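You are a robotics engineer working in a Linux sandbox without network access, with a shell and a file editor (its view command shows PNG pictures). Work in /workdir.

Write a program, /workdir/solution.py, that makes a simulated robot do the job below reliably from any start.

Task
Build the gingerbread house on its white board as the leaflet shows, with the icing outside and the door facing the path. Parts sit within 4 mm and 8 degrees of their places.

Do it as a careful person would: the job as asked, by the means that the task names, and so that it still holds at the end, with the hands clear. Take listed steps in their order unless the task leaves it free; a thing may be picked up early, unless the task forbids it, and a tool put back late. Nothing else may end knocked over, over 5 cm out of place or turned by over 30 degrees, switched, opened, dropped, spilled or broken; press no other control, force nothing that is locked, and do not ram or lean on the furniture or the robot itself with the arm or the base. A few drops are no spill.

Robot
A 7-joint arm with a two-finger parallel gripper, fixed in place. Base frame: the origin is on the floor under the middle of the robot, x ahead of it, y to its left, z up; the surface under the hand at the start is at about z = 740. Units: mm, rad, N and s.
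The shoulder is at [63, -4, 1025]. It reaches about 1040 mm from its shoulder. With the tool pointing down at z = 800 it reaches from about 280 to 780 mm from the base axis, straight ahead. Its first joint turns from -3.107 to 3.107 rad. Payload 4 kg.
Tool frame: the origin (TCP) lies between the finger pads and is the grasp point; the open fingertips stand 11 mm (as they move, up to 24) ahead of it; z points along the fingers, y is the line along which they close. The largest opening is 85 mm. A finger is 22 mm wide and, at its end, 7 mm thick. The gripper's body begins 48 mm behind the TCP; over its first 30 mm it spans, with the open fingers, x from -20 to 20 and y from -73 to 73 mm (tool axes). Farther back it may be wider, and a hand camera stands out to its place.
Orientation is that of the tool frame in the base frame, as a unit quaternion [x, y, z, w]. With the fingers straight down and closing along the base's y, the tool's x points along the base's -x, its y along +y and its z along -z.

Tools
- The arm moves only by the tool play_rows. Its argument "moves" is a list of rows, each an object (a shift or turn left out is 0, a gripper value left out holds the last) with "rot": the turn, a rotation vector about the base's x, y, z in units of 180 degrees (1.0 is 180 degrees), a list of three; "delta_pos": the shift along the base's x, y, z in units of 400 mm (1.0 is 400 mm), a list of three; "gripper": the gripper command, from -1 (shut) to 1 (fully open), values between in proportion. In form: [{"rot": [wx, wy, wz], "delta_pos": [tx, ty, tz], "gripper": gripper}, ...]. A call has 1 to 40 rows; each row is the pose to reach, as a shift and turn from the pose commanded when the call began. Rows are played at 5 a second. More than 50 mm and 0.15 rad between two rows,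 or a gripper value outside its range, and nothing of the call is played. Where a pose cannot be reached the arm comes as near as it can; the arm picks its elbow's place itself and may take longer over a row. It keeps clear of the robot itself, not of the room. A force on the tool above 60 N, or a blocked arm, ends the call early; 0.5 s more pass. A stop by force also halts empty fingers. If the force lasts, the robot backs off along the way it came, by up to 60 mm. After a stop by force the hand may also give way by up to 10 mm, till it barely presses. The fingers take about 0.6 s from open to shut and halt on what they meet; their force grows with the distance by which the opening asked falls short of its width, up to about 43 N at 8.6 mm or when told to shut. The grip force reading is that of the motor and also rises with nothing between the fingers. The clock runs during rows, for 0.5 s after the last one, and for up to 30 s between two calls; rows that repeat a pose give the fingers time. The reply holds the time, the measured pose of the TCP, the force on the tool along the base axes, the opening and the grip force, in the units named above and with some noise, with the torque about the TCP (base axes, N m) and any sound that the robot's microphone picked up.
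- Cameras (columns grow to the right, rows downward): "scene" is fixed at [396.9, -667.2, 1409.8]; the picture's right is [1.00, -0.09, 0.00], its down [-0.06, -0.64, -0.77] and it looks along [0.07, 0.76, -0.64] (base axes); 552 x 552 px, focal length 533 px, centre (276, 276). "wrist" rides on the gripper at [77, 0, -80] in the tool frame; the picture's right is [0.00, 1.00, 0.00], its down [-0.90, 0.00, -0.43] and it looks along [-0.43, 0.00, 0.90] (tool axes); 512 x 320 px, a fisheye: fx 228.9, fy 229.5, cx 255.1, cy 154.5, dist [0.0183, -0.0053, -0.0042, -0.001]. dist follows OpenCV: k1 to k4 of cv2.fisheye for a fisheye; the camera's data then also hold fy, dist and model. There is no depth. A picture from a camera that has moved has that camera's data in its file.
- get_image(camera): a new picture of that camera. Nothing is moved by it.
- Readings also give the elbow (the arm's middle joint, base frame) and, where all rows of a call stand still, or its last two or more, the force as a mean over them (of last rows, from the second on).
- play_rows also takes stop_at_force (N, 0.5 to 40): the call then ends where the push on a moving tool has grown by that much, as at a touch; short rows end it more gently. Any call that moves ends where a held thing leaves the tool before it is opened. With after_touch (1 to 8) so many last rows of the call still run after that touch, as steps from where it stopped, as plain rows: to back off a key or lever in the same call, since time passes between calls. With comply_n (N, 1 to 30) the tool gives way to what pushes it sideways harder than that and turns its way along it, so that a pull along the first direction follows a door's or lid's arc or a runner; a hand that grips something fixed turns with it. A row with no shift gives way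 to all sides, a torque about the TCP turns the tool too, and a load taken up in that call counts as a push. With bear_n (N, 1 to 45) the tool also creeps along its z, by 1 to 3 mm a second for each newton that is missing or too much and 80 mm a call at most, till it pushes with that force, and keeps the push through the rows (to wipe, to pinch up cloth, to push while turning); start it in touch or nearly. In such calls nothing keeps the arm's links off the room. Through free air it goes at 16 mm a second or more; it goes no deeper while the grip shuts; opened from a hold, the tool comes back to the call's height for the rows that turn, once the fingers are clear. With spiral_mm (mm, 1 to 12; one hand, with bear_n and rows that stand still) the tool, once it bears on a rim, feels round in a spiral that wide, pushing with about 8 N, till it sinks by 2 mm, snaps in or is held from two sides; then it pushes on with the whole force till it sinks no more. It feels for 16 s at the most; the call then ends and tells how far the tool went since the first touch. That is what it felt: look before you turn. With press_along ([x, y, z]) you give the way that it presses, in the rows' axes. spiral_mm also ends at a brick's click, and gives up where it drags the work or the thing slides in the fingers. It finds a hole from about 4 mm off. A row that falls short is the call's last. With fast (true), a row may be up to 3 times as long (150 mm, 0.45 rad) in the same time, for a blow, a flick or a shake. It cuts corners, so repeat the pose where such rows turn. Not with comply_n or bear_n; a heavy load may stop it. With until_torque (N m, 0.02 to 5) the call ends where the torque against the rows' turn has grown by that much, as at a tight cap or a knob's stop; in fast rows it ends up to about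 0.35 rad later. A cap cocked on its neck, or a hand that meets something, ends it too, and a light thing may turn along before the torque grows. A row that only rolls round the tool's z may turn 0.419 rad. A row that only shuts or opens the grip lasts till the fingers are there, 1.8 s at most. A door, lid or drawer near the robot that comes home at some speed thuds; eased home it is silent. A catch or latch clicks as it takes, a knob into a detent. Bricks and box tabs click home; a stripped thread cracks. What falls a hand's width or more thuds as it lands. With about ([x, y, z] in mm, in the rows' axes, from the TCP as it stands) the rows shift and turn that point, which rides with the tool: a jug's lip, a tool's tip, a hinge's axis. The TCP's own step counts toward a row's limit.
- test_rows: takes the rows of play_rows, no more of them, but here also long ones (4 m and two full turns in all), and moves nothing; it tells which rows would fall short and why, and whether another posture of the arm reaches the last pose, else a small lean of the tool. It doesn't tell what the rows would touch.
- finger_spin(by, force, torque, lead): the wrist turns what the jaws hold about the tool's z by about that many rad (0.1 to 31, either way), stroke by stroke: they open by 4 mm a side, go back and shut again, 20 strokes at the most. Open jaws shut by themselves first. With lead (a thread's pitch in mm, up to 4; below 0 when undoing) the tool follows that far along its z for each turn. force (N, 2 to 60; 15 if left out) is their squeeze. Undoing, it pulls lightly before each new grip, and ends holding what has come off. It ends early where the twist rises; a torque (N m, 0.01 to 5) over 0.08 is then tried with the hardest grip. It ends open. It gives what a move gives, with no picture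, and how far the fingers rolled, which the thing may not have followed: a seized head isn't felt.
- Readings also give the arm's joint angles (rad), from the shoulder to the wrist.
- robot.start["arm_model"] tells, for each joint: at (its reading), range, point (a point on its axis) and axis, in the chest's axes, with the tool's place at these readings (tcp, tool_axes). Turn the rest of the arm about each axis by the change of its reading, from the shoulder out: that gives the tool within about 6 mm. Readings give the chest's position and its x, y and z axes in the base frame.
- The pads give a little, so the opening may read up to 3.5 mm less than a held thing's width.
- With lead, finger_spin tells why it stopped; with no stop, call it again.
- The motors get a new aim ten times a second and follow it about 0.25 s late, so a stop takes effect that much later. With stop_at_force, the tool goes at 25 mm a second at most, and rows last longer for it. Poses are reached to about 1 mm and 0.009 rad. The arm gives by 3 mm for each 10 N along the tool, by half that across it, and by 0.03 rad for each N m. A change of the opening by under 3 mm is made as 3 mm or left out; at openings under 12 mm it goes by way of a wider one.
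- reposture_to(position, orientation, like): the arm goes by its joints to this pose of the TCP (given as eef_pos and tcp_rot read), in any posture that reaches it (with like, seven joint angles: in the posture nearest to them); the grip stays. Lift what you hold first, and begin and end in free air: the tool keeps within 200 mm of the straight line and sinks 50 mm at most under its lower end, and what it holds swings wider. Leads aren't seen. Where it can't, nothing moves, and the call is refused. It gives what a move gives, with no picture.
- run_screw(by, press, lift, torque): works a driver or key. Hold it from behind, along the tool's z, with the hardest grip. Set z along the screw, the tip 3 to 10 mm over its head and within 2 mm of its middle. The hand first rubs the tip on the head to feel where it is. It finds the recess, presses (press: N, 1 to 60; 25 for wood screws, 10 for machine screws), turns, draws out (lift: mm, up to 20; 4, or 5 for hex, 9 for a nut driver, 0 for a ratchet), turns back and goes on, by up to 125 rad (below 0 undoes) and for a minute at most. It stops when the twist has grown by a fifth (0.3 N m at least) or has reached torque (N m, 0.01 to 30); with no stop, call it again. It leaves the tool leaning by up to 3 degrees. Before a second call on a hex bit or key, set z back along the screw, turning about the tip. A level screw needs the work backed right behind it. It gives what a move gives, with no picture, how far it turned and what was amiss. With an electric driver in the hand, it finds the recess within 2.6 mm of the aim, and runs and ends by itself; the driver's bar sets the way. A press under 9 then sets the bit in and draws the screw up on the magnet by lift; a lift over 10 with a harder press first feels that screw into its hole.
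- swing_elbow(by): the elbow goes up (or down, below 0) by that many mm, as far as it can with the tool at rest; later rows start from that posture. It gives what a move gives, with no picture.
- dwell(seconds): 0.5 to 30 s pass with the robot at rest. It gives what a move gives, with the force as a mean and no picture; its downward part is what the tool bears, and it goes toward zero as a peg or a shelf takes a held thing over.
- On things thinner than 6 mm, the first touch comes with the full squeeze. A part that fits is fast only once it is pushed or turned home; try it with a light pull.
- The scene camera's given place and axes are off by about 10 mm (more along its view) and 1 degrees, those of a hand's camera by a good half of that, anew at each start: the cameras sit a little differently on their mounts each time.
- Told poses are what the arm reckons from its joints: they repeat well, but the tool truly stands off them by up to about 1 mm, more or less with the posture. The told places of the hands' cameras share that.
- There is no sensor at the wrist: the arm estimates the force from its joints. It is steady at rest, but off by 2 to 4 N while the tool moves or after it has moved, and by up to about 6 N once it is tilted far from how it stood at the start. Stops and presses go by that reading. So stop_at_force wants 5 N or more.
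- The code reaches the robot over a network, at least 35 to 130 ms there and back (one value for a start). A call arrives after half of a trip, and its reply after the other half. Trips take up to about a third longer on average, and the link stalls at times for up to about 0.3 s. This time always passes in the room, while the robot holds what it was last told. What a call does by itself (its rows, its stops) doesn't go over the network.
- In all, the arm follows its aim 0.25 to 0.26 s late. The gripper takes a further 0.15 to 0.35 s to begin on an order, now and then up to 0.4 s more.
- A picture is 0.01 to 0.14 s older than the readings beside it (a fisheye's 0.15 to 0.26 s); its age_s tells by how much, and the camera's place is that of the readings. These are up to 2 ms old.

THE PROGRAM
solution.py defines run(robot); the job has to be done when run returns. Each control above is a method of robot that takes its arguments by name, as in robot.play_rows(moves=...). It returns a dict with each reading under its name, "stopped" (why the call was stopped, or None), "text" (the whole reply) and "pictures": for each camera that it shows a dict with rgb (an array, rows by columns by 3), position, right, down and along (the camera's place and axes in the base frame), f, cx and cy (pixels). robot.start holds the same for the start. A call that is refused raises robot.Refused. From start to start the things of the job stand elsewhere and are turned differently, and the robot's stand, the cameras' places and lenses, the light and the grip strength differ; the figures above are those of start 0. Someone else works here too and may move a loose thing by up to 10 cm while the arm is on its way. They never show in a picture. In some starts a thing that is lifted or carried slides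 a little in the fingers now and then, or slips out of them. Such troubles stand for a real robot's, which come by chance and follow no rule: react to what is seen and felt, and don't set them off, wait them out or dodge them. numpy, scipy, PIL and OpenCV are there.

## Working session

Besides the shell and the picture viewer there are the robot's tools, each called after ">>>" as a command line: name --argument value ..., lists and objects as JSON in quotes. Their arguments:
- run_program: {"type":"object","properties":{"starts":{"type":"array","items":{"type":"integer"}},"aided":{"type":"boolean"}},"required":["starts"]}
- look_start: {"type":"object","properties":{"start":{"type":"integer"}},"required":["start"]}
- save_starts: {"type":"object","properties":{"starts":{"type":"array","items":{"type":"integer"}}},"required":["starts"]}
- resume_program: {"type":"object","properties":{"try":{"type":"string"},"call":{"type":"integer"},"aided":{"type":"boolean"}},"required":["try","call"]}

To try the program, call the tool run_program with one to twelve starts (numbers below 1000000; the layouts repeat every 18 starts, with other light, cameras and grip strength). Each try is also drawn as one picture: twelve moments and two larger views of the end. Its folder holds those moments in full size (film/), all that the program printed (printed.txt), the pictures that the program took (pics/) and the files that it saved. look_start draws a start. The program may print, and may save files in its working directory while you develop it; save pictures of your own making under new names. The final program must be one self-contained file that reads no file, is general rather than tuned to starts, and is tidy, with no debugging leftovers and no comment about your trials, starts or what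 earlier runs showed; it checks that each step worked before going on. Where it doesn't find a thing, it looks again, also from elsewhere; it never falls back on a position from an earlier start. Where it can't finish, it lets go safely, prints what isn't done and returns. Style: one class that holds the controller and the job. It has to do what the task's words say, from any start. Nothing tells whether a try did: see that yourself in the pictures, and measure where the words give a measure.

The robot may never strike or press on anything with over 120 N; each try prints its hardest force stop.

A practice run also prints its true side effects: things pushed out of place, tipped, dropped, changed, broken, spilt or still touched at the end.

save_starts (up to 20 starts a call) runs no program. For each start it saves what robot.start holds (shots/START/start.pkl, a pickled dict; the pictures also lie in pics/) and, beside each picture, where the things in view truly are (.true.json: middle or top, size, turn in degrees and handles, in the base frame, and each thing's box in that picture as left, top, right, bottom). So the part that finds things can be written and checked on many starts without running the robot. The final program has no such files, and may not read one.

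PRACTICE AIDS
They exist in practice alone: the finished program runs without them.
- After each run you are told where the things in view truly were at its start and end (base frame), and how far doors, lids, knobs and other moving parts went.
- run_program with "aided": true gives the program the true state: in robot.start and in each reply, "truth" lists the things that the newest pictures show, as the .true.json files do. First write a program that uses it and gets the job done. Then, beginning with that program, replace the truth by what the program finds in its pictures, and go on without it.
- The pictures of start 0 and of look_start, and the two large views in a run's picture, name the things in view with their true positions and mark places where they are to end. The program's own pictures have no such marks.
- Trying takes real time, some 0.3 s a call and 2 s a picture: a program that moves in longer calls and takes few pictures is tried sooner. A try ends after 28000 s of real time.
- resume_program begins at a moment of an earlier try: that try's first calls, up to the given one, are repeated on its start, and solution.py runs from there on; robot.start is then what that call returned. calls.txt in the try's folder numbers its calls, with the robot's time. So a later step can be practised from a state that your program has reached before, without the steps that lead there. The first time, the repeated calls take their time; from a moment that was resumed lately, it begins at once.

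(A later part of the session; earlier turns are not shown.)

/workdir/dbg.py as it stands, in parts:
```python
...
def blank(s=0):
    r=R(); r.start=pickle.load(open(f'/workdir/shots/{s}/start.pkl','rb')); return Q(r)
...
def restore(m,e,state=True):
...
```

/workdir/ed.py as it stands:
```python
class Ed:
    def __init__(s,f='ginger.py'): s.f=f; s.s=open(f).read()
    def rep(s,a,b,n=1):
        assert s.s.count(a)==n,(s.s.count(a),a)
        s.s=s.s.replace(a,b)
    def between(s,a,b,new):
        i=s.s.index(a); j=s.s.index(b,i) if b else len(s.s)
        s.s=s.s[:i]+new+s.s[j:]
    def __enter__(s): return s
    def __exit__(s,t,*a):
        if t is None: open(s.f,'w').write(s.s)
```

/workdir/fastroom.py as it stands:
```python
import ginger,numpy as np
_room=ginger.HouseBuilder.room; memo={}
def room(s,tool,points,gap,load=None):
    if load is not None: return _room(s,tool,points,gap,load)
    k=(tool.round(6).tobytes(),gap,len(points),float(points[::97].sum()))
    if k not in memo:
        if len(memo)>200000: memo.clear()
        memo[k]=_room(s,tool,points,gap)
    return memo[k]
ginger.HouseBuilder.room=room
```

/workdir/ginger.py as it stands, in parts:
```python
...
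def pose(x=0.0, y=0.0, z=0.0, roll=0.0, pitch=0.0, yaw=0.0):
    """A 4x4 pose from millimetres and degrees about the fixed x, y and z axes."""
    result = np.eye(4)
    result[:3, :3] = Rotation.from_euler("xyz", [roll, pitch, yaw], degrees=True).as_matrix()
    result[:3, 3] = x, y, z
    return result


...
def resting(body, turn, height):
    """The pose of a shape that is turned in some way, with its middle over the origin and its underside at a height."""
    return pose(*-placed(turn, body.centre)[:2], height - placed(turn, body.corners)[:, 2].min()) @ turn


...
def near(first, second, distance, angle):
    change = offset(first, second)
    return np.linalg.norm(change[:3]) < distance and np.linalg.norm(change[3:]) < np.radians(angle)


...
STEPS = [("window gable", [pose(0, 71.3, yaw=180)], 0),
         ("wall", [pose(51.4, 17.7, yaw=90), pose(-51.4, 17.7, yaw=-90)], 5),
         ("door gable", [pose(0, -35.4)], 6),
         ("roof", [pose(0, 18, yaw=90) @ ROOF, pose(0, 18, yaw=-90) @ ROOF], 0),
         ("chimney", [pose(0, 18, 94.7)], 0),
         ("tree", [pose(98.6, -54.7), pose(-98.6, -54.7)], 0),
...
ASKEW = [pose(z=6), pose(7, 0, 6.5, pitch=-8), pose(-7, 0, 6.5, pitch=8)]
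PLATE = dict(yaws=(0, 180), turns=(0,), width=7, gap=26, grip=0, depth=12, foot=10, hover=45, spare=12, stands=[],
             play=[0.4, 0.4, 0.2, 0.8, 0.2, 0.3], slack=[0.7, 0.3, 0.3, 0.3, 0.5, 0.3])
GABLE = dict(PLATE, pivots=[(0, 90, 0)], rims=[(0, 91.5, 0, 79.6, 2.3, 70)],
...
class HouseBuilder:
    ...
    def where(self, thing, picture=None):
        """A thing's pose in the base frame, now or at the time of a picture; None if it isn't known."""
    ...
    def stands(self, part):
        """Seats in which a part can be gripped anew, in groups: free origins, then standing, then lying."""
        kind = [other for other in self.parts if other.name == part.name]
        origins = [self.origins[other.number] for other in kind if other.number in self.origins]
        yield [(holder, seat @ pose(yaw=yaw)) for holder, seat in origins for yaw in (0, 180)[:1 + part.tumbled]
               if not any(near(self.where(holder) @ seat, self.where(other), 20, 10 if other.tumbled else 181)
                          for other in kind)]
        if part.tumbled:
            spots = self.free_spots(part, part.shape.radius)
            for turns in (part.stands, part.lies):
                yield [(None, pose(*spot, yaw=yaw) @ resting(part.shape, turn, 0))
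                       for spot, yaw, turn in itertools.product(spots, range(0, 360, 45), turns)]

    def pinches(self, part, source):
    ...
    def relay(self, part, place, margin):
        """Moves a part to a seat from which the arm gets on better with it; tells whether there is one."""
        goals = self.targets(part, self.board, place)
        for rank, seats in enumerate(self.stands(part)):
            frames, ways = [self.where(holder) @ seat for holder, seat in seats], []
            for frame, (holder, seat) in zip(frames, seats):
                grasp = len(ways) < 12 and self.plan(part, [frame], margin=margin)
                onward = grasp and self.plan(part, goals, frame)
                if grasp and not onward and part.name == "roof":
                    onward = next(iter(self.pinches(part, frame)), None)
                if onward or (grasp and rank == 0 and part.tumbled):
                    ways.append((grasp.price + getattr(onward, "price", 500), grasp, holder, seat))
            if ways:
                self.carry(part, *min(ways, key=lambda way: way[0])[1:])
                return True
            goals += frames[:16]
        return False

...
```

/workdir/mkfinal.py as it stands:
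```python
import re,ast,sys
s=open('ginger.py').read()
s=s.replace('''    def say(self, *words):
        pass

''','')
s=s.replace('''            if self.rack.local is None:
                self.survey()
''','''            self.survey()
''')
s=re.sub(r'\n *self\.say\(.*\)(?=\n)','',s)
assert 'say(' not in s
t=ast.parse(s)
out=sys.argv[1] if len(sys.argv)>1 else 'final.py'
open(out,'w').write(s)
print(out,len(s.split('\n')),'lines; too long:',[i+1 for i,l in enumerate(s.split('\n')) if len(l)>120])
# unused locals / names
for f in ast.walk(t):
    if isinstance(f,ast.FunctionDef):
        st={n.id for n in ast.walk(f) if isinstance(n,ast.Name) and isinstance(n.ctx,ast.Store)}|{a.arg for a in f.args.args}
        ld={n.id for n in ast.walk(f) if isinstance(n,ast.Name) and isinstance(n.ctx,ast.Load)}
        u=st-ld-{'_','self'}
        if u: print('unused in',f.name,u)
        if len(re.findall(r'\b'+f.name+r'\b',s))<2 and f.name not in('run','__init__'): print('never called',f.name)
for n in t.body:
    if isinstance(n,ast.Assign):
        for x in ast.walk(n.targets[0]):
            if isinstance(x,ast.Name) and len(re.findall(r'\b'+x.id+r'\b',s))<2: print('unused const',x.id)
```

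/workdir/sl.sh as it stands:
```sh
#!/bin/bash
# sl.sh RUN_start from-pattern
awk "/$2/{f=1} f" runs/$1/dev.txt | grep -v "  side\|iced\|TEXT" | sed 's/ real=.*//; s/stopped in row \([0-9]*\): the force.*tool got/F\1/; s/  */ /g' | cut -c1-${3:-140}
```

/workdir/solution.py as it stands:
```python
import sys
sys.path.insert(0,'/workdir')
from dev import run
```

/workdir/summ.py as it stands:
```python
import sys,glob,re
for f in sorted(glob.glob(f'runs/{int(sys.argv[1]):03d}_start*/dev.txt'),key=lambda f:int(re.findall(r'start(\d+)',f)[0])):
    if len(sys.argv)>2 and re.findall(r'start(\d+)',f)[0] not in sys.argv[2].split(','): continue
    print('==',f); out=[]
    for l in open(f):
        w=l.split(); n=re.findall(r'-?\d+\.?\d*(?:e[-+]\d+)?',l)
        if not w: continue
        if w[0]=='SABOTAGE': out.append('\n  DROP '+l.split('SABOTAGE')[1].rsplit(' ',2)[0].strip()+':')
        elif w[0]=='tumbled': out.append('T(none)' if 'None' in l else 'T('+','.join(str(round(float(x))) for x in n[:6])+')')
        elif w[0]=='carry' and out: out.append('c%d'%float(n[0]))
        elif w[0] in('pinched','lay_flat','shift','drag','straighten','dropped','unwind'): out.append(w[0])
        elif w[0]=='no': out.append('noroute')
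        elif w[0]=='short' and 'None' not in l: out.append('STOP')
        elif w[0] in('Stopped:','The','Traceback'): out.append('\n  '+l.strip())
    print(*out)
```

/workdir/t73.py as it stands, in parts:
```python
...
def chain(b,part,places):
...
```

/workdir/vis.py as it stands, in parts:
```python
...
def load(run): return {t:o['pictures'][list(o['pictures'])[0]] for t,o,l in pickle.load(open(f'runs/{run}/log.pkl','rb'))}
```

>>> run_program --starts '[3,4,9,11,15,16]' --aided true

```text
start 3: the program ran to its end; ended at 1593 s after 731 calls; force stops 0; side effects: none; picture: runs/064_start3/film.png
truly, at the start (base frame, mm): slotted house board middle [647.0, 104.0, 750.0], turned 93.0 degrees; gingerbread window gable middle [719.0, 418.0, 807.0], turned -83.0 degrees; gingerbread door gable middle [659.0, 411.0, 807.0], turned -83.0 degrees; gingerbread wall middle [600.0, 403.0, 783.0], turned -83.0 degrees; gingerbread roof middle [627.0, -164.0, 768.0], turned -95.0 degrees; gingerbread fir tree middle [475.0, 430.0, 784.0], turned -83.0 degrees; peppermint stick middle [717.0, -111.0, 781.0], turned -95.0 degrees; gingerbread wall middle [540.0, 395.0, 783.0], turned -83.0 degrees; gingerbread roof middle [476.0, -152.0, 768.0], turned 150.0 degrees; gingerbread fir tree middle [486.0, 346.0, 784.0], turned -83.0 degrees; peppermint stick middle [707.0, -231.0, 781.0], turned -95.0 degrees; gingerbread chimney middle [784.0, -106.0, 767.0], turned -81.0 degrees; roof rack middle [587.0, -161.0, 748.0], turned -95.0 degrees
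truly, at the end (base frame, mm): slotted house board middle [647.0, 104.0, 750.0], turned 93.0 degrees; gingerbread window gable middle [576.0, 101.0, 811.0], turned -87.0 degrees; gingerbread door gable middle [683.0, 106.0, 811.0], turned 93.0 degrees; gingerbread wall middle [632.0, 51.0, 787.0], turned 3.0 degrees; gingerbread roof middle [632.0, 61.0, 851.0], turned 3.0 degrees; gingerbread fir tree middle [706.0, 7.0, 788.0], turned 92.0 degrees; peppermint stick middle [529.0, -329.0, 747.0], turned -179.0 degrees; gingerbread wall middle [627.0, 155.0, 787.0], turned -178.0 degrees; gingerbread roof middle [628.0, 146.0, 851.0], turned -177.0 degrees; gingerbread fir tree middle [698.0, 205.0, 788.0], turned 92.0 degrees; peppermint stick middle [707.0, -231.0, 781.0], turned -95.0 degrees; gingerbread chimney middle [630.0, 103.0, 882.0], turned -87.0 degrees; roof rack middle [587.0, -161.0, 748.0], turned -95.0 degrees
Stopped: the stick doesn't get to its place. Not done: stick, stick.

start 4: the program ran to its end; ended at 978 s after 450 calls; force stops 0; side effects: none; picture: runs/064_start4/film.png
truly, at the start (base frame, mm): slotted house board middle [548.0, 51.0, 750.0], turned -100.0 degrees; gingerbread window gable middle [689.0, 382.0, 807.0], turned -82.0 degrees; gingerbread door gable middle [629.0, 373.0, 807.0], turned -82.0 degrees; gingerbread wall middle [570.0, 365.0, 783.0], turned -82.0 degrees; gingerbread roof middle [598.0, -236.0, 768.0], turned -91.0 degrees; gingerbread fir tree middle [445.0, 390.0, 784.0], turned -82.0 degrees; peppermint stick middle [684.0, -177.0, 781.0], turned -91.0 degrees; gingerbread wall middle [511.0, 356.0, 783.0], turned -82.0 degrees; gingerbread roof middle [441.0, -321.0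, 768.0], turned -1.0 degrees; gingerbread fir tree middle [457.0, 306.0, 784.0], turned -82.0 degrees; peppermint stick middle [682.0, -297.0, 781.0], turned -91.0 degrees; gingerbread chimney middle [766.0, -111.0, 767.0], turned -83.0 degrees; wall rack middle [570.0, 365.0, 748.0], turned -82.0 degrees
truly, at the end (base frame, mm): slotted house board middle [548.0, 51.0, 750.0], turned -100.0 degrees; gingerbread window gable middle [619.0, 37.0, 811.0], turned 80.0 degrees; gingerbread door gable middle [514.0, 57.0, 811.0], turned -100.0 degrees; gingerbread wall middle [576.0, 98.0, 787.0], turned 169.0 degrees; gingerbread roof middle [574.0, 89.0, 851.0], turned 170.0 degrees; gingerbread fir tree middle [513.0, 159.0, 788.0], turned -101.0 degrees; peppermint stick middle [463.0, 30.0, 785.0], turned -56.0 degrees; gingerbread wall middle [557.0, -3.0, 787.0], turned -10.0 degrees; gingerbread roof middle [559.0, 5.0, 851.0], turned -10.0 degrees; gingerbread fir tree middle [477.0, -36.0, 788.0], turned -100.0 degrees; peppermint stick middle [476.0, 101.0, 785.0], turned -70.0 degrees; gingerbread chimney middle [566.0, 47.0, 882.0], turned -100.0 degrees; wall rack middle [570.0, 365.0, 748.0], turned -82.0 degrees; leaflet middle [877.0, 154.0, 873.0], turned -95.0 degrees
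The house is built.

start 9: the program ran to its end; ended at 805 s after 422 calls; force stops 0; side effects: none; picture: runs/064_start9/film.png
truly, at the start (base frame, mm): slotted house board middle [659.0, 48.0, 750.0], turned -13.0 degrees; gingerbread window gable middle [731.0, 280.0, 807.0], turned -90.0 degrees; gingerbread door gable middle [671.0, 280.0, 807.0], turned -90.0 degrees; gingerbread wall middle [611.0, 280.0, 783.0], turned -90.0 degrees; gingerbread roof middle [653.0, -213.0, 768.0], turned -93.0 degrees; gingerbread fir tree middle [491.0, 323.0, 784.0], turned -90.0 degrees; peppermint stick middle [741.0, -157.0, 781.0], turned -93.0 degrees; gingerbread wall middle [551.0, 281.0, 783.0], turned -90.0 degrees; gingerbread roof middle [510.0, -240.0, 768.0], turned 86.0 degrees; gingerbread fir tree middle [491.0, 239.0, 784.0], turned -90.0 degrees; peppermint stick middle [735.0, -277.0, 781.0], turned -93.0 degrees; gingerbread chimney middle [885.0, -223.0, 767.0], turned -138.0 degrees; wall rack middle [611.0, 280.0, 748.0], turned -90.0 degrees
truly, at the end (base frame, mm): slotted house board middle [659.0, 48.0, 750.0], turned -13.0 degrees; gingerbread window gable middle [674.0, 118.0, 811.0], turned 167.0 degrees; gingerbread door gable middle [651.0, 14.0, 811.0], turned -13.0 degrees; gingerbread roof middle [622.0, 76.0, 851.0], turned -102.0 degrees; gingerbread fir tree middle [745.0, -27.0, 788.0], turned -12.0 degrees; peppermint stick middle [607.0, -22.0, 785.0], turned -51.0 degrees; gingerbread roof middle [704.0, 57.0, 851.0], turned 78.0 degrees; gingerbread fir tree middle [551.0, 17.0, 788.0], turned -13.0 degrees; peppermint stick middle [677.0, -38.0, 785.0], turned -28.0 degrees; gingerbread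 chimney middle [663.0, 66.0, 882.0], turned -12.0 degrees; wall rack middle [611.0, 280.0, 748.0], turned -90.0 degrees; leaflet middle [956.0, 96.0, 873.0], turned -89.0 degrees
The house is built.

start 11: the program ran to its end; ended at 926 s after 445 calls; force stops 0; side effects: none; picture: runs/064_start11/film.png
truly, at the start (base frame, mm): slotted house board middle [509.0, 105.0, 750.0], turned 105.0 degrees; gingerbread window gable middle [633.0, 403.0, 807.0], turned -95.0 degrees; gingerbread door gable middle [573.0, 408.0, 807.0], turned -95.0 degrees; gingerbread wall middle [513.0, 413.0, 783.0], turned -95.0 degrees; gingerbread roof middle [523.0, -257.0, 768.0], turned -81.0 degrees; gingerbread fir tree middle [398.0, 466.0, 784.0], turned -95.0 degrees; peppermint stick middle [612.0, -122.0, 781.0], turned -83.0 degrees; gingerbread wall middle [454.0, 419.0, 783.0], turned -95.0 degrees; gingerbread roof middle [391.0, -254.0, 768.0], turned -55.0 degrees; gingerbread fir tree middle [390.0, 382.0, 784.0], turned -95.0 degrees; peppermint stick middle [628.0, -241.0, 781.0], turned -83.0 degrees; gingerbread chimney middle [702.0, -145.0, 767.0], turned 5.0 degrees; roof rack middle [496.0, -197.0, 748.0], turned -83.0 degrees; leaflet middle [829.0, 201.0, 873.0], turned -95.0 degrees; wall rack middle [513.0, 413.0, 748.0], turned -95.0 degrees
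truly, at the end (base frame, mm): slotted house board middle [509.0, 105.0, 750.0], turned 105.0 degrees; gingerbread window gable middle [440.0, 86.0, 811.0], turned -75.0 degrees; gingerbread door gable middle [543.0, 114.0, 811.0], turned 105.0 degrees; gingerbread roof middle [481.0, 141.0, 851.0], turned -165.0 degrees; gingerbread fir tree middle [537.0, 215.0, 788.0], turned 105.0 degrees; peppermint stick middle [577.0, 160.0, 785.0], turned 30.0 degrees; gingerbread wall middle [479.0, 151.0, 787.0], turned -166.0 degrees; gingerbread roof middle [502.0, 59.0, 851.0], turned 15.0 degrees; gingerbread fir tree middle [587.0, 23.0, 788.0], turned 105.0 degrees; peppermint stick middle [595.0, 90.0, 785.0], turned -52.0 degrees; gingerbread chimney middle [492.0, 100.0, 882.0], turned 105.0 degrees; leaflet middle [829.0, 201.0, 873.0], turned -95.0 degrees; roof rack middle [496.0, -197.0, 748.0], turned -83.0 degrees; wall rack middle [513.0, 413.0, 748.0], turned -95.0 degrees
The house is built.

start 15: the program ran to its end; ended at 1236 s after 531 calls; force stops 0; side effects: none; picture: runs/064_start15/film.png
truly, at the start (base frame, mm): slotted house board middle [654.0, -10.0, 750.0], turned -3.0 degrees; gingerbread window gable middle [714.0, 239.0, 807.0], turned -117.0 degrees; gingerbread door gable middle [661.0, 266.0, 807.0], turned -117.0 degrees; gingerbread wall middle [607.0, 292.0, 783.0], turned -117.0 degrees; gingerbread roof middle [655.0, -230.0, 768.0], turned -91.0 degrees; gingerbread fir tree middle [519.0, 384.0, 784.0], turned -117.0 degrees; peppermint stick middle [741.0, -172.0, 781.0], turned -91.0 degrees; gingerbread wall middle [553.0, 319.0, 783.0], turned -117.0 degrees; gingerbread roof middle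 [498.0, -293.0, 768.0], turned 55.0 degrees; gingerbread fir tree middle [481.0, 309.0, 784.0], turned -117.0 degrees; peppermint stick middle [738.0, -292.0, 781.0], turned -91.0 degrees; gingerbread chimney middle [833.0, -188.0, 767.0], turned 59.0 degrees; wall rack middle [607.0, 292.0, 748.0], turned -117.0 degrees
truly, at the end (base frame, mm): slotted house board middle [654.0, -10.0, 750.0], turned -3.0 degrees; gingerbread window gable middle [659.0, 61.0, 811.0], turned 177.0 degrees; gingerbread door gable middle [653.0, -45.0, 811.0], turned -3.0 degrees; gingerbread wall middle [604.0, 11.0, 787.0], turned -93.0 degrees; gingerbread roof middle [614.0, 10.0, 851.0], turned -93.0 degrees; gingerbread fir tree middle [751.0, -70.0, 788.0], turned -4.0 degrees; peppermint stick middle [614.0, -87.0, 785.0], turned -80.0 degrees; gingerbread roof middle [698.0, 5.0, 851.0], turned 87.0 degrees; gingerbread fir tree middle [552.0, -59.0, 788.0], turned -3.0 degrees; peppermint stick middle [686.0, -92.0, 785.0], turned 162.0 degrees; gingerbread chimney middle [656.0, 7.0, 882.0], turned -3.0 degrees; wall rack middle [607.0, 293.0, 748.0], turned -117.0 degrees; roof rack middle [615.0, -229.0, 748.0], turned -91.0 degrees; leaflet middle [950.0, 70.0, 873.0], turned -90.0 degrees
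The house is built.

start 16: the program ran to its end; ended at 1135 s after 486 calls; force stops 0; side effects: none; picture: runs/064_start16/film.png
truly, at the start (base frame, mm): slotted house board middle [636.0, -6.0, 750.0], turned -165.0 degrees; gingerbread window gable middle [732.0, 344.0, 807.0], turned -80.0 degrees; gingerbread door gable middle [672.0, 334.0, 807.0], turned -80.0 degrees; gingerbread wall middle [613.0, 324.0, 783.0], turned -80.0 degrees; gingerbread roof middle [648.0, -261.0, 768.0], turned -79.0 degrees; gingerbread fir tree middle [488.0, 345.0, 784.0], turned -80.0 degrees; peppermint stick middle [721.0, -186.0, 781.0], turned -79.0 degrees; gingerbread wall middle [554.0, 314.0, 783.0], turned -80.0 degrees; gingerbread roof middle [526.0, -369.0, 768.0], turned -31.0 degrees; gingerbread fir tree middle [502.0, 262.0, 784.0], turned -80.0 degrees; peppermint stick middle [743.0, -304.0, 781.0], turned -79.0 degrees; gingerbread chimney middle [822.0, -210.0, 767.0], turned 117.0 degrees; wall rack middle [613.0, 324.0, 748.0], turned -80.0 degrees
truly, at the end (base frame, mm): slotted house board middle [636.0, -6.0, 750.0], turned -165.0 degrees; gingerbread window gable middle [655.0, -74.0, 811.0], turned 15.0 degrees; gingerbread door gable middle [626.0, 28.0, 811.0], turned -165.0 degrees; gingerbread wall middle [590.0, -37.0, 787.0], turned -75.0 degrees; gingerbread roof middle [600.0, -35.0, 851.0], turned -75.0 degrees; gingerbread fir tree middle [526.0, 22.0, 788.0], turned -165.0 degrees; peppermint stick middle [580.0, 62.0, 785.0], turned 96.0 degrees; gingerbread wall middle [691.0, -9.0, 787.0], turned 105.0 degrees; gingerbread roof middle [681.0, -12.0, 851.0], turned 105.0 degrees; gingerbread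 fir tree middle [718.0, 73.0, 788.0], turned -165.0 degrees; peppermint stick middle [650.0, 81.0, 785.0], turned 90.0 degrees; gingerbread chimney middle [640.0, -22.0, 882.0], turned -165.0 degrees; leaflet middle [954.0, 41.0, 873.0], turned -92.0 degrees; wall rack middle [578.0, 307.0, 748.0], turned -89.0 degrees; roof rack middle [609.0, -269.0, 748.0], turned -79.0 degrees
The house is built.
```

```bash
cd /workdir; python summ.py 64 | cut -c1-400; ./sl.sh 064_start3 "SABOTAGE" 150 | grep -E "tumbled|carry|short|TRUTH|dropped|sunk|entry|present|unw|gripped|no route" | head -70
```

```text
== runs/064_start3/dev.txt
STOP c4 c1 
  DROP stick: dropped T(717,-115,761,87,0,-120) c61 c60 c60 c60 c60 c60 c60 c60 c60 c60 c60 c60 c60 c60 
  Stopped: the stick doesn't get to its place.
== runs/064_start4/dev.txt
STOP c28 c5 c0 STOP dropped T(441,-319,755,0,0,-1) c0 c4 c14 c0 c0 STOP c9 
  DROP stick: dropped T(688,-240,760,87,0,-112) c61 STOP dropped T(656,-225,756,0,0,-12) c9 c12 
  DROP stick: dropped c12 
  The house is built.
== runs/064_start9/dev.txt
unwind c56 c2 c8 STOP c7 
  DROP stick: dropped c0 c9 
  DROP stick: dropped c9 
  The house is built.
== runs/064_start11/dev.txt
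STOP c2 c3 c0 
  DROP stick: dropped c0 c0 
  DROP stick: dropped T(627,-28,760,83,0,-175) c87 c84 
  The house is built.
== runs/064_start15/dev.txt
STOP c3 c27 c3 c26 STOP dropped T(655,-232,756,-1,0,-92) c26 c68 c34 STOP STOP STOP c9 STOP c18 STOP c7 
  DROP stick: dropped c2 T(730,-160,755,0,0,86) c5 c11 c11 
  DROP stick: dropped T(739,-296,760,87,0,-122) c77 STOP dropped T(740,-295,762,87,0,-122) c76 
  The house is built.
== runs/064_start16/dev.txt
shift c16 STOP c3 c27 STOP c1 c11 c39 unwind c27 c0 c1 c4 
  DROP stick: dropped T(none) T(705,-119,740,0,0,-60) c3 c13 
  DROP stick: dropped T(none) T(742,-230,764,87,0,-151) c66 c80 
  The house is built.
 TRUTH stick [687.0, -97.0, 763.0] -119.0 86 mine-true [ 20.8 -134.9 19.6]
 dropped stick
 TRUTH stick [687.0, -97.0, 763.0] -119.0 86 mine-true [ 30.9 -15.4 19.6]
 present stick 0.68 0.61 [ 5.28 -0.41 0.59 12.25 -9.04 -0.18]
 TRUTH stick [687.0, -97.0, 763.0] -119.0 86 mine-true [ 21.7 -132.9 22.7]
 TRUTH stick [707.0, -231.0, 781.0] -95.0 0 mine-true [1.7 1.1 4.7]
 TRUTH tray [587.0, -161.0, 748.0] -95.0 0 mine-true [2.4 1.7 4.7]
 present stick 0.00 0.39 [ 0.05 0.01 -0. -0.12 0.7 -0. ]
 TRUTH stick [687.0, -97.0, 763.0] -119.0 86 mine-true [ 21.7 -132.9 22.7]
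 TRUTH stick [707.0, -231.0, 781.0] -95.0 0 mine-true [1.7 1.1 4.7]
 TRUTH stick [687.0, -97.0, 763.0] -119.0 86 mine-true [ 21.7 -132.9 22.7]
 TRUTH stick [707.0, -231.0, 781.0] -95.0 0 mine-true [1.7 1.1 4.7]
 tumbled stick [ 717.26 -115.16 760.96 86.55 0. -120.31] 2.25 0.95 [ 717.34 -115.21 763.1 -88.55 0.91 59.71]
 carry stick 61.03 [ 0. 17.36 62.55 180. 86.55 90. ] [ 530. -364.94 748.5 90. 0. 180. ]
 gripped stick 15.50 6.20 [ 0.23 -0.2 -0.14 -0.11 0.03 0.04]
 TRUTH stick [687.0, -97.0, 763.0] -119.0 86 mine-true [ 1. -0.4 0. ]
 TRUTH stick [687.0, -96.0, 791.0] -119.0 86 mine-true [ 1.6 -1.4 0.5]
 TRUTH stick [529.0, -329.0, 933.0] 180.0 91 mine-true [ 0.5 -0.8 0.4]
 TRUTH stick [529.0, -329.0, 784.0] 180.0 91 mine-true [ 1.1 -0.7 -0.2]
 TRUTH stick [529.0, -329.0, 762.0] -180.0 91 mine-true [ 0.8 -0.9 0.3]
 entry stick [-0.07 13.84 0.15 0.1 0.44 0.17]
 TRUTH stick [529.0, -329.0, 749.0] 180.0 91 mine-true [ 1. -1. 0.3]
 sunk stick [-0.01 0.71 -0.04 0.16 0.08 0.03] [1.2 1.3 2.7]
 carry stick 60.11 [ -0. 17.37 62.41 180. 86.99 90. ] [ 530. -364.94 748.5 90. 0. 180. ]
 gripped stick 15.50 5.40 [ 0.32 -0.24 -0.47 0. -0.18 0.03]
 TRUTH stick [529.0, -329.0, 747.0] -180.0 87 mine-true [ 1. -0.7 0.1]
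 TRUTH stick [529.0, -329.0, 775.0] -180.0 87 mine-true [ 0.7 -1.1 0.7]
 TRUTH stick [529.0, -329.0, 782.0] -180.0 90 mine-true [ 1. -1.3 1.1]
 TRUTH stick [529.0, -329.0, 761.0] -180.0 90 mine-true [ 0.4 -1.5 1.1]
 entry stick [ 0.6 13.52 -0.46 -0.2 0.04 -0.05]
 TRUTH stick [529.0, -329.0, 748.0] -180.0 90 mine-true [ 0.9 -1.3 0.8]
 sunk stick [ 0.08 0.25 -0.44 0.26 0.2 0.23] [2.1 0.2 2.4]
 carry stick 60.11 [ 0. 17.37 62.41 -180. 87. 90. ] [ 530. -364.94 748.5 90. 0. 180. ]
 gripped stick 15.50 5.10 [ 0.17 -0.17 0.63 -0. -0.17 -0.24]
 TRUTH stick [529.0, -330.0, 747.0] -180.0 87 mine-true [ 1.1 -0.1 -0. ]
 TRUTH stick [529.0, -330.0, 775.0] -180.0 87 mine-true [ 0.9 -0.6 -0.2]
 TRUTH stick [529.0, -330.0, 783.0] 180.0 90 mine-true [ 1.2 -0.5 0.5]
 TRUTH stick [529.0, -329.0, 762.0] -180.0 91 mine-true [ 1. -1. 0.3]
 entry stick [-0.2 13.87 0.08 0.28 0.31 -0.2 ]
 TRUTH stick [529.0, -329.0, 749.0] 180.0 90 mine-true [ 0.7 -1.3 0.3]
 sunk stick [ 0.35 0.71 -0.3 0.03 -0.07 0.01] [-1.5 1.3 4. ]
 carry stick 60.10 [ 0. 17.37 62.41 180. 87. 90. ] [ 530. -364.94 748.5 90. 0. 180. ]
 gripped stick 15.50 5.60 [-0.23 0.21 -0.59 -0.24 0.42 0.16]
 TRUTH stick [529.0, -330.0, 747.0] -179.0 87 mine-true [ 0.9 -0.4 -0.5]
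 TRUTH stick [529.0, -330.0, 776.0] -179.0 87 mine-true [ 0.8 -0.4 -0.2]
 TRUTH stick [530.0, -329.0, 783.0] -180.0 90 mine-true [ 0.8 -1.2 -0.1]
 TRUTH stick [529.0, -329.0, 762.0] 180.0 91 mine-true [ 0.5 -1.2 0.6]
 entry stick [ 0.43 14.13 -0.18 0.1 0.07 0.12]
 TRUTH stick [530.0, -328.0, 750.0] 180.0 91 mine-true [ 0.4 -1.5 -0.3]
 sunk stick [-0.4 1.35 0.39 0.53 0.21 -0.63] [0.5 0.2 0.9]
 carry stick 60.10 [ -0. 17.37 62.41 180. 86.99 90. ] [ 530. -364.94 748.5 90. 0. 180. ]
 gripped stick 15.50 5.10 [ 0.35 0.09 -0.79 -0.24 0.23 0.07]
 TRUTH stick [530.0, -330.0, 747.0] -179.0 87 mine-true [ 1. -0.1 -0.1]
 TRUTH stick [530.0, -329.0, 775.0] -179.0 87 mine-true [ 0.7 -1.5 -0.1]
 TRUTH stick [529.0, -329.0, 783.0] -180.0 90 mine-true [ 1.2 -0.4 0.2]
 TRUTH stick [529.0, -329.0, 761.0] -180.0 90 mine-true [ 0.6 -1. 0.8]
 entry stick [ 0.25 13.19 -0.02 -0.15 0.2 0.22]
 TRUTH stick [530.0, -329.0, 748.0] 180.0 90 mine-true [ 0.3 -1.4 0.6]
 sunk stick [-0.1 0.14 -0.52 0.28 -0.17 -0.15] [0. 0.2 3.3]
 carry stick 60.10 [ 0. 17.37 62.41 180. 86.99 90. ] [ 530. -364.94 748.5 90. 0. 180. ]
 gripped stick 15.50 4.40 [-0.23 0.31 -0.58 0.08 -0.1 -0.19]
 TRUTH stick [530.0, -330.0, 747.0] -180.0 87 mine-true [ 0.2 -0.3 0.2]
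 TRUTH stick [529.0, -329.0, 775.0] -180.0 87 mine-true [ 0.8 -1.4 0. ]
 TRUTH stick [529.0, -329.0, 783.0] -180.0 90 mine-true [ 1.2 -0.6 0.9]
 TRUTH stick [529.0, -329.0, 762.0] 180.0 90 mine-true [ 0.3 -1.4 0.7]
 entry stick [ 0.62 14.17 -0.38 -0.04 -0.02 -0.15]
 TRUTH stick [530.0, -329.0, 748.0] -180.0 90 mine-true [ 0.7 -0.9 0.8]
 sunk stick [-0.63 -0.03 0.03 -0.16 -0.05 0.13] [-0.5 -0.1 3.5]
 carry stick 60.11 [ 0. 17.37 62.42 180. 86.98 90. ] [ 530. -364.94 748.5 90. 0. 180. ]
 gripped stick 16.00 5.30 [ 0.47 -0.41 -0.92 0.24 -0.09 -0.26]
```

```bash
cd /workdir && for s in 4 15; do echo == $s; grep -B14 -A3 "dropped stick" runs/064_start$s/dev.txt | grep -E "^#|gripped|short|dropped|TRUTH|SABO|TEXT" | sed 's/ real=.*//' | cut -c1-170 | awk '/SABO/{skip=1} {print}' | tail -32; done; grep -h "gripped stick" runs/064*/dev.txt | awk '{print $3,$4}' | tr '\n' ';'
```

```text
== 4
   TEXT 317 heard: thud
#148 c319 t=630 put wrist
     TRUTH stick [656.0, -226.0, 762.0] -109.0 86 mine-true [30.3 47.6 20.2]
   dropped stick
#149 c322 t=635 shown wrist
     TRUTH stick [656.0, -226.0, 762.0] -109.0 86 mine-true [30.3 47.6 20.2]
   gripped stick 15.60 8.40 [-0.79  0.33  0.37 -0.2   0.24 -0.15]
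#162 c346 t=732 grip wrist
     TRUTH stick [656.0, -226.0, 762.0] -110.0 86 mine-true [ 1.7 -0.4  0.5]
#163 c348 t=733 take wrist
     TRUTH stick [656.0, -226.0, 791.0] -110.0 86 mine-true [ 1.4 -0.9 -0. ]
   TEXT 350 heard: thud
   TEXT 350 stopped in row 7: the held thing left the tool; the commanded pose is now the measured one
   short stopped in row 7: the held thing left the tool; the commanded pose is now the measured one [ 1.5 -1.3  0.6] [-164.82 -403.13    7.9    -0.84    3.93   23.45]
#165 c351 t=737 approach wrist
     TRUTH stick [656.0, -225.0, 791.0] -95.0 1 mine-true [ 29.8  46.6 -10.5]
   dropped stick
#166 c355 t=750 rummage wrist
     TRUTH stick [656.0, -225.0, 791.0] -95.0 0 mine-true [ 29.8  46.6 -10.5]
#167 c358 t=766 rummage wrist
#190 c401 t=876 reach wrist
   gripped stick 16.10 9.80 [ 0.01 -0.25 -1.1   0.21  0.08 -0.17]
#191 c403 t=879 grip wrist
     TRUTH stick [684.0, -177.0, 781.0] -91.0 0 mine-true [ 2.3 -0.2 -1. ]
#192 c405 t=880 take wrist
     TRUTH stick [684.0, -177.0, 809.0] -91.0 0 mine-true [ 1.9 -0.5 -0.6]
   SABOTAGE stick 2 17
   TEXT 407 heard: thud
#194 c409 t=886 put wrist
     TRUTH stick [684.0, -178.0, 781.0] -76.0 1 mine-true [  1.6   0.6 177.9]
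   dropped stick
#195 c412 t=891 shown wrist
== 15
   TEXT 353 heard: thud
#163 c355 t=683 put wrist
     TRUTH stick [730.0, -158.0, 791.0] -80.0 0 mine-true [   8.2 -135.   -10.5]
   dropped stick
#164 c358 t=690 shown wrist
     TRUTH stick [730.0, -158.0, 791.0] -80.0 0 mine-true [ 11.3 -15.1 -10.5]
#205 c438 t=920 reach wrist
   gripped stick 16.00 11.70 [-0.69  0.24 -0.22  0.07 -0.    0.24]
#206 c440 t=923 grip wrist
     TRUTH stick [738.0, -292.0, 781.0] -91.0 0 mine-true [ 1.2 -1.3  1.3]
#207 c442 t=925 take wrist
     TRUTH stick [738.0, -292.0, 809.0] -91.0 0 mine-true [ 0.7 -0.9  1. ]
   SABOTAGE stick 4 43
   TEXT 444 heard: thud
#209 c446 t=931 put wrist
     TRUTH stick [710.0, -275.0, 763.0] -120.0 86 mine-true [ 28.6  -7.6 196. ]
   dropped stick
#210 c449 t=936 shown wrist
     TRUTH stick [710.0, -275.0, 763.0] -120.0 86 mine-true [ 29.1 -17.9  19.4]
   gripped stick 15.60 12.40 [-0.   -0.18 -0.67  0.04 -0.13  0.06]
#223 c473 t=1038 grip wrist
     TRUTH stick [710.0, -275.0, 763.0] -120.0 86 mine-true [ 1.4 -1.7 -0.6]
#224 c475 t=1040 take wrist
     TRUTH stick [710.0, -275.0, 791.0] -120.0 86 mine-true [ 1.4 -1.3 -0.3]
   TEXT 477 heard: thud
   TEXT 477 stopped in row 5: the held thing left the tool; the commanded pose is now the measured one
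   short stopped in row 5: the held thing left the tool; the commanded pose is now the measured one [-0.5 -0.6  0.3] [ 47.34 122.68 -94.14 -21.51  66.13  96.79]
#226 c478 t=1044 approach wrist
     TRUTH stick [711.0, -274.0, 763.0] -121.0 86 mine-true [  0.2  -2.3 159.4]
   dropped stick
#227 c481 t=1051 shown wrist
     TRUTH stick [711.0, -274.0, 763.0] -121.0 86 mine-true [-24.5 180.5  22.9]
16.40 7.10;16.00 8.80;16.00 8.00;9.20 15.60;15.60 8.60;16.00 11.00;15.60 9.90;16.00 11.70;15.60 12.40;15.60 12.80;16.10 12.50;16.10 10.40;16.10 12.10;15.70 14.10;15.70 11.50;16.00 6.30;15.50 6.20;15.50 5.40;15.50 5.10;15.50 5.60;15.50 5.10;15.50 4.40;16.00 5.30;15.50 5.00;15.50 5.30;15.50 5.60;15.50 4.60;15.50 5.30;15.50 5.30;15.50 5.00;16.10 10.10;15.60 8.40;16.10 8.80;16.10 9.80;15.60 7.20;16.10 7.00;16.30 5.90;16.10 6.00;15.60 5.50;
```

```bash
cd /workdir && cat > e85.py <<'EOF'
from ed import Ed
with Ed() as e:
    e.rep('''        yield [(holder, seat @ pose(yaw=yaw)) for holder, seat in origins for yaw in (0, 180)[:1 + part.tumbled]
''','''        yaws = ((0, 180) if part.sided else part.turns) if part.tumbled else (0,)
        yield [(holder, seat @ pose(yaw=yaw)) for holder, seat in origins for yaw in yaws
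''')
    e.rep('''                yield [(None, pose(*spot, yaw=yaw) @ resting(part.shape, turn, 0))
                       for spot, yaw, turn in itertools.product(spots, range(0, 360, 45), turns)]
''','''                seats = [pose(*spot, yaw=yaw) @ resting(part.shape, turn, 0)
                         for spot, yaw, turn in itertools.product(spots, range(0, 360, 45), turns)]
                yield [(None, seat) for seat in seats if not near(seat, self.where(part), 10, 10)]
''')
    e.rep('''                  stands=[],
                  upsets=[pose(roll=6 +''','''                  stands=[], lies=[pose(roll=86.5)],
                  upsets=[pose(roll=6 +''')
    e.rep('''            goals += frames[:16]''','''            goals += frames[:24]''')
EOF
python e85.py && cat > t86.py <<'EOF'
from t84 import *
L=load(64,3); b=blank(0); b.say=lambda *a:None
i=max(k for k,e in enumerate(L) if e['tag']=='rummage'); e=L[i+4]; restore(b,e)
b.origins={k:(None if h is None else b.things[h],l) for k,(h,l) in e['state'][6].items()}
part=[p for p in b.parts if p.name=='stick' and p.parent is None][0]; part.tumbled=True
for P in (pose(717.26,-115.16,760.96,86.55,0,-120.31),pose(530,-364.9,745,87,0,180)):
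    part.parent=None; part.local=P; print(chain(b,part,STEPS[-1][1]))
EOF
export OMP_NUM_THREADS=1 OPENBLAS_NUM_THREADS=1; (python t86.py > o1.txt 2>&1; timeout 450 python -u t84.py stick "range(0,30,2)" v >> o1.txt) & timeout 540 python -u t84.py stick "range(1,40,2)" v > o2.txt; wait;  sort -n o1.txt o2.txt | cut -c1-150
```

```text
('ok', ['tray*69', 'board1'], '7s')
('ok', ['tray*74', 'board1'], '10s')
0 [647 -52 761  87   0 -97] ok ['table*62', 'board*70'] 27s
{'ok': 15}
1 [559 207 765  87   0 119] ok ['tray*66', 'board0'] 3s
2 [702 -64 745  87   0  20] ok ['board*81'] 1s
3 [838  22 745  87   0 155] ok ['table*82', 'tray*62', 'board5'] 31s
4 [367  45 745  87   0  63] ok ['table*85', 'board*84'] 28s
5 [727 -21 761  87   0  16] stuck [] 31s
6 [ 545 -233  761   87    0  119] ok ['board*73'] 1s
7 [613 -42 761  87   0  92] ok ['board*78'] 0s
8 [ 628 -237  761   87    0  134] ok ['tray*75', 'board82'] 4s
9 [ 719 -194  761   87    0  108] ok ['table*68', 'board*68'] 13s
10 [491  29 765  87   0  50] ok ['drag[ 42. -42.]', 'board73'] 37s
11 [571 -39 745  87   0  47] ok ['tray*90', 'board0'] 9s
12 [ 793 -202  745   87    0   41] ok ['table*69', 'board*86'] 13s
13 [ 582 -230  761   87    0   89] ok ['board*71'] 0s
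14 [ 672 -189  745   87    0 -102] ok ['table*60', 'tray*69', 'board0'] 53s
15 [ 728 -213  761   87    0  124] ok ['table*68', 'board*67'] 16s
16 [ 840 -272  745   87    0  -71] ok ['board*68'] 2s
17 [474  97 745  87   0 -95] ok ['board*89'] 3s
18 [ 731  -56  745   87    0 -152] ok ['board*69'] 4s
19 [ 613  131  765   87    0 -166] ok ['drag[ 52. -30.]', 'board*102'] 91s
20 [ 666 -248  761   87    0   -5] ok ['board*84'] 1s
21 [777 193 745  87   0 -17] stuck [] 97s
22 [ 772 -223  745   87    0  -59] ok ['tray*88', 'board10'] 13s
23 [ 713 -229  745   87    0   78] ok ['table*75', 'board*71'] 7s
24 [ 682 -324  761   87    0  -93] ok ['board*77'] 3s
25 [663 -86 761  87   0 -77] ok ['board*88'] 3s
26 [775 -52 745  87   0 -14] ok ['tray*78', 'board27'] 9s
27 [ 717 -154  761   87    0  -50] ok ['board*69'] 3s
28 [ 691 -200  761   87    0  -66] ok ['board*75'] 6s
29 [ 590 -102  761   87    0   -6] ok ['tray*69', 'board0'] 15s
31 [ 649  -36  745   87    0 -106] ok ['table*101', 'board*73'] 49s
33 [ 729 -189  761   87    0   41] ok ['table*68', 'board*71'] 14s
35 [ 780 -213  745   87    0  -33] ok ['board*113'] 23s
37 [618 206 745  87   0  23] stuck [] 94s
```

```bash
cd /workdir && for f in runs/064*/dev.txt; do grep -o "real=[0-9]*" $f | tail -1; done | tr '\n' ' '; python mkfinal.py && awk 'length>120{print FNR": "$0}' final.py; grep -n "rims: grasps" -A2 final.py
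```

```text
real=2373 real=2477 real=2691 real=9146 real=2069 real=1581 final.py 1785 lines; too long: [1256]
1256:                 snug=part.width + 8 + extra, hover=part.hover, spare=part.spare, slack=part.slack, rim=False, entry=None)
437:# rims: grasps for when it lies (y, z, axis to close along, width, depth, price);
438-# edges: where a finger may get under it; stands, lies: how it can be set down loose.
439-ASKEW = [pose(z=6), pose(7, 0, 6.5, pitch=-8), pose(-7, 0, 6.5, pitch=8)]
```

```bash
cd /workdir && cat > e86.py <<'EOF'
from ed import Ed
with Ed() as e:
    e.rep('''                snug=part.width + 8 + extra, hover=part.hover, spare=part.spare, slack=part.slack, rim=False, entry=None)
''','''                snug=part.width + 8 + extra, hover=part.hover, spare=part.spare, slack=part.slack, rim=False,
                entry=None)
''')
    e.rep('''"""Tool poses in the part's axes, each with its openings and a price for being awkward."""''','''"""Tool poses in the part's axes, each with its openings (snug in tight places) and a price if awkward."""''')
    e.rep('''        """The grasps with which the arm can both take a part and set it at one of the targets, the easiest first."""
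''','''        """The grasps with which the arm can both take a part and set it at one of the targets, the easiest first.

        One that has been balked is dearer, and after a second time it is left out.
        """
''')
EOF
python e86.py && python mkfinal.py && cp ginger.py old/ginger_v23.py && cp final.py solution.py && mv sabotage.json old/sabotage.json && python -c "import solution"
```

```text
final.py 1789 lines; too long: []
```

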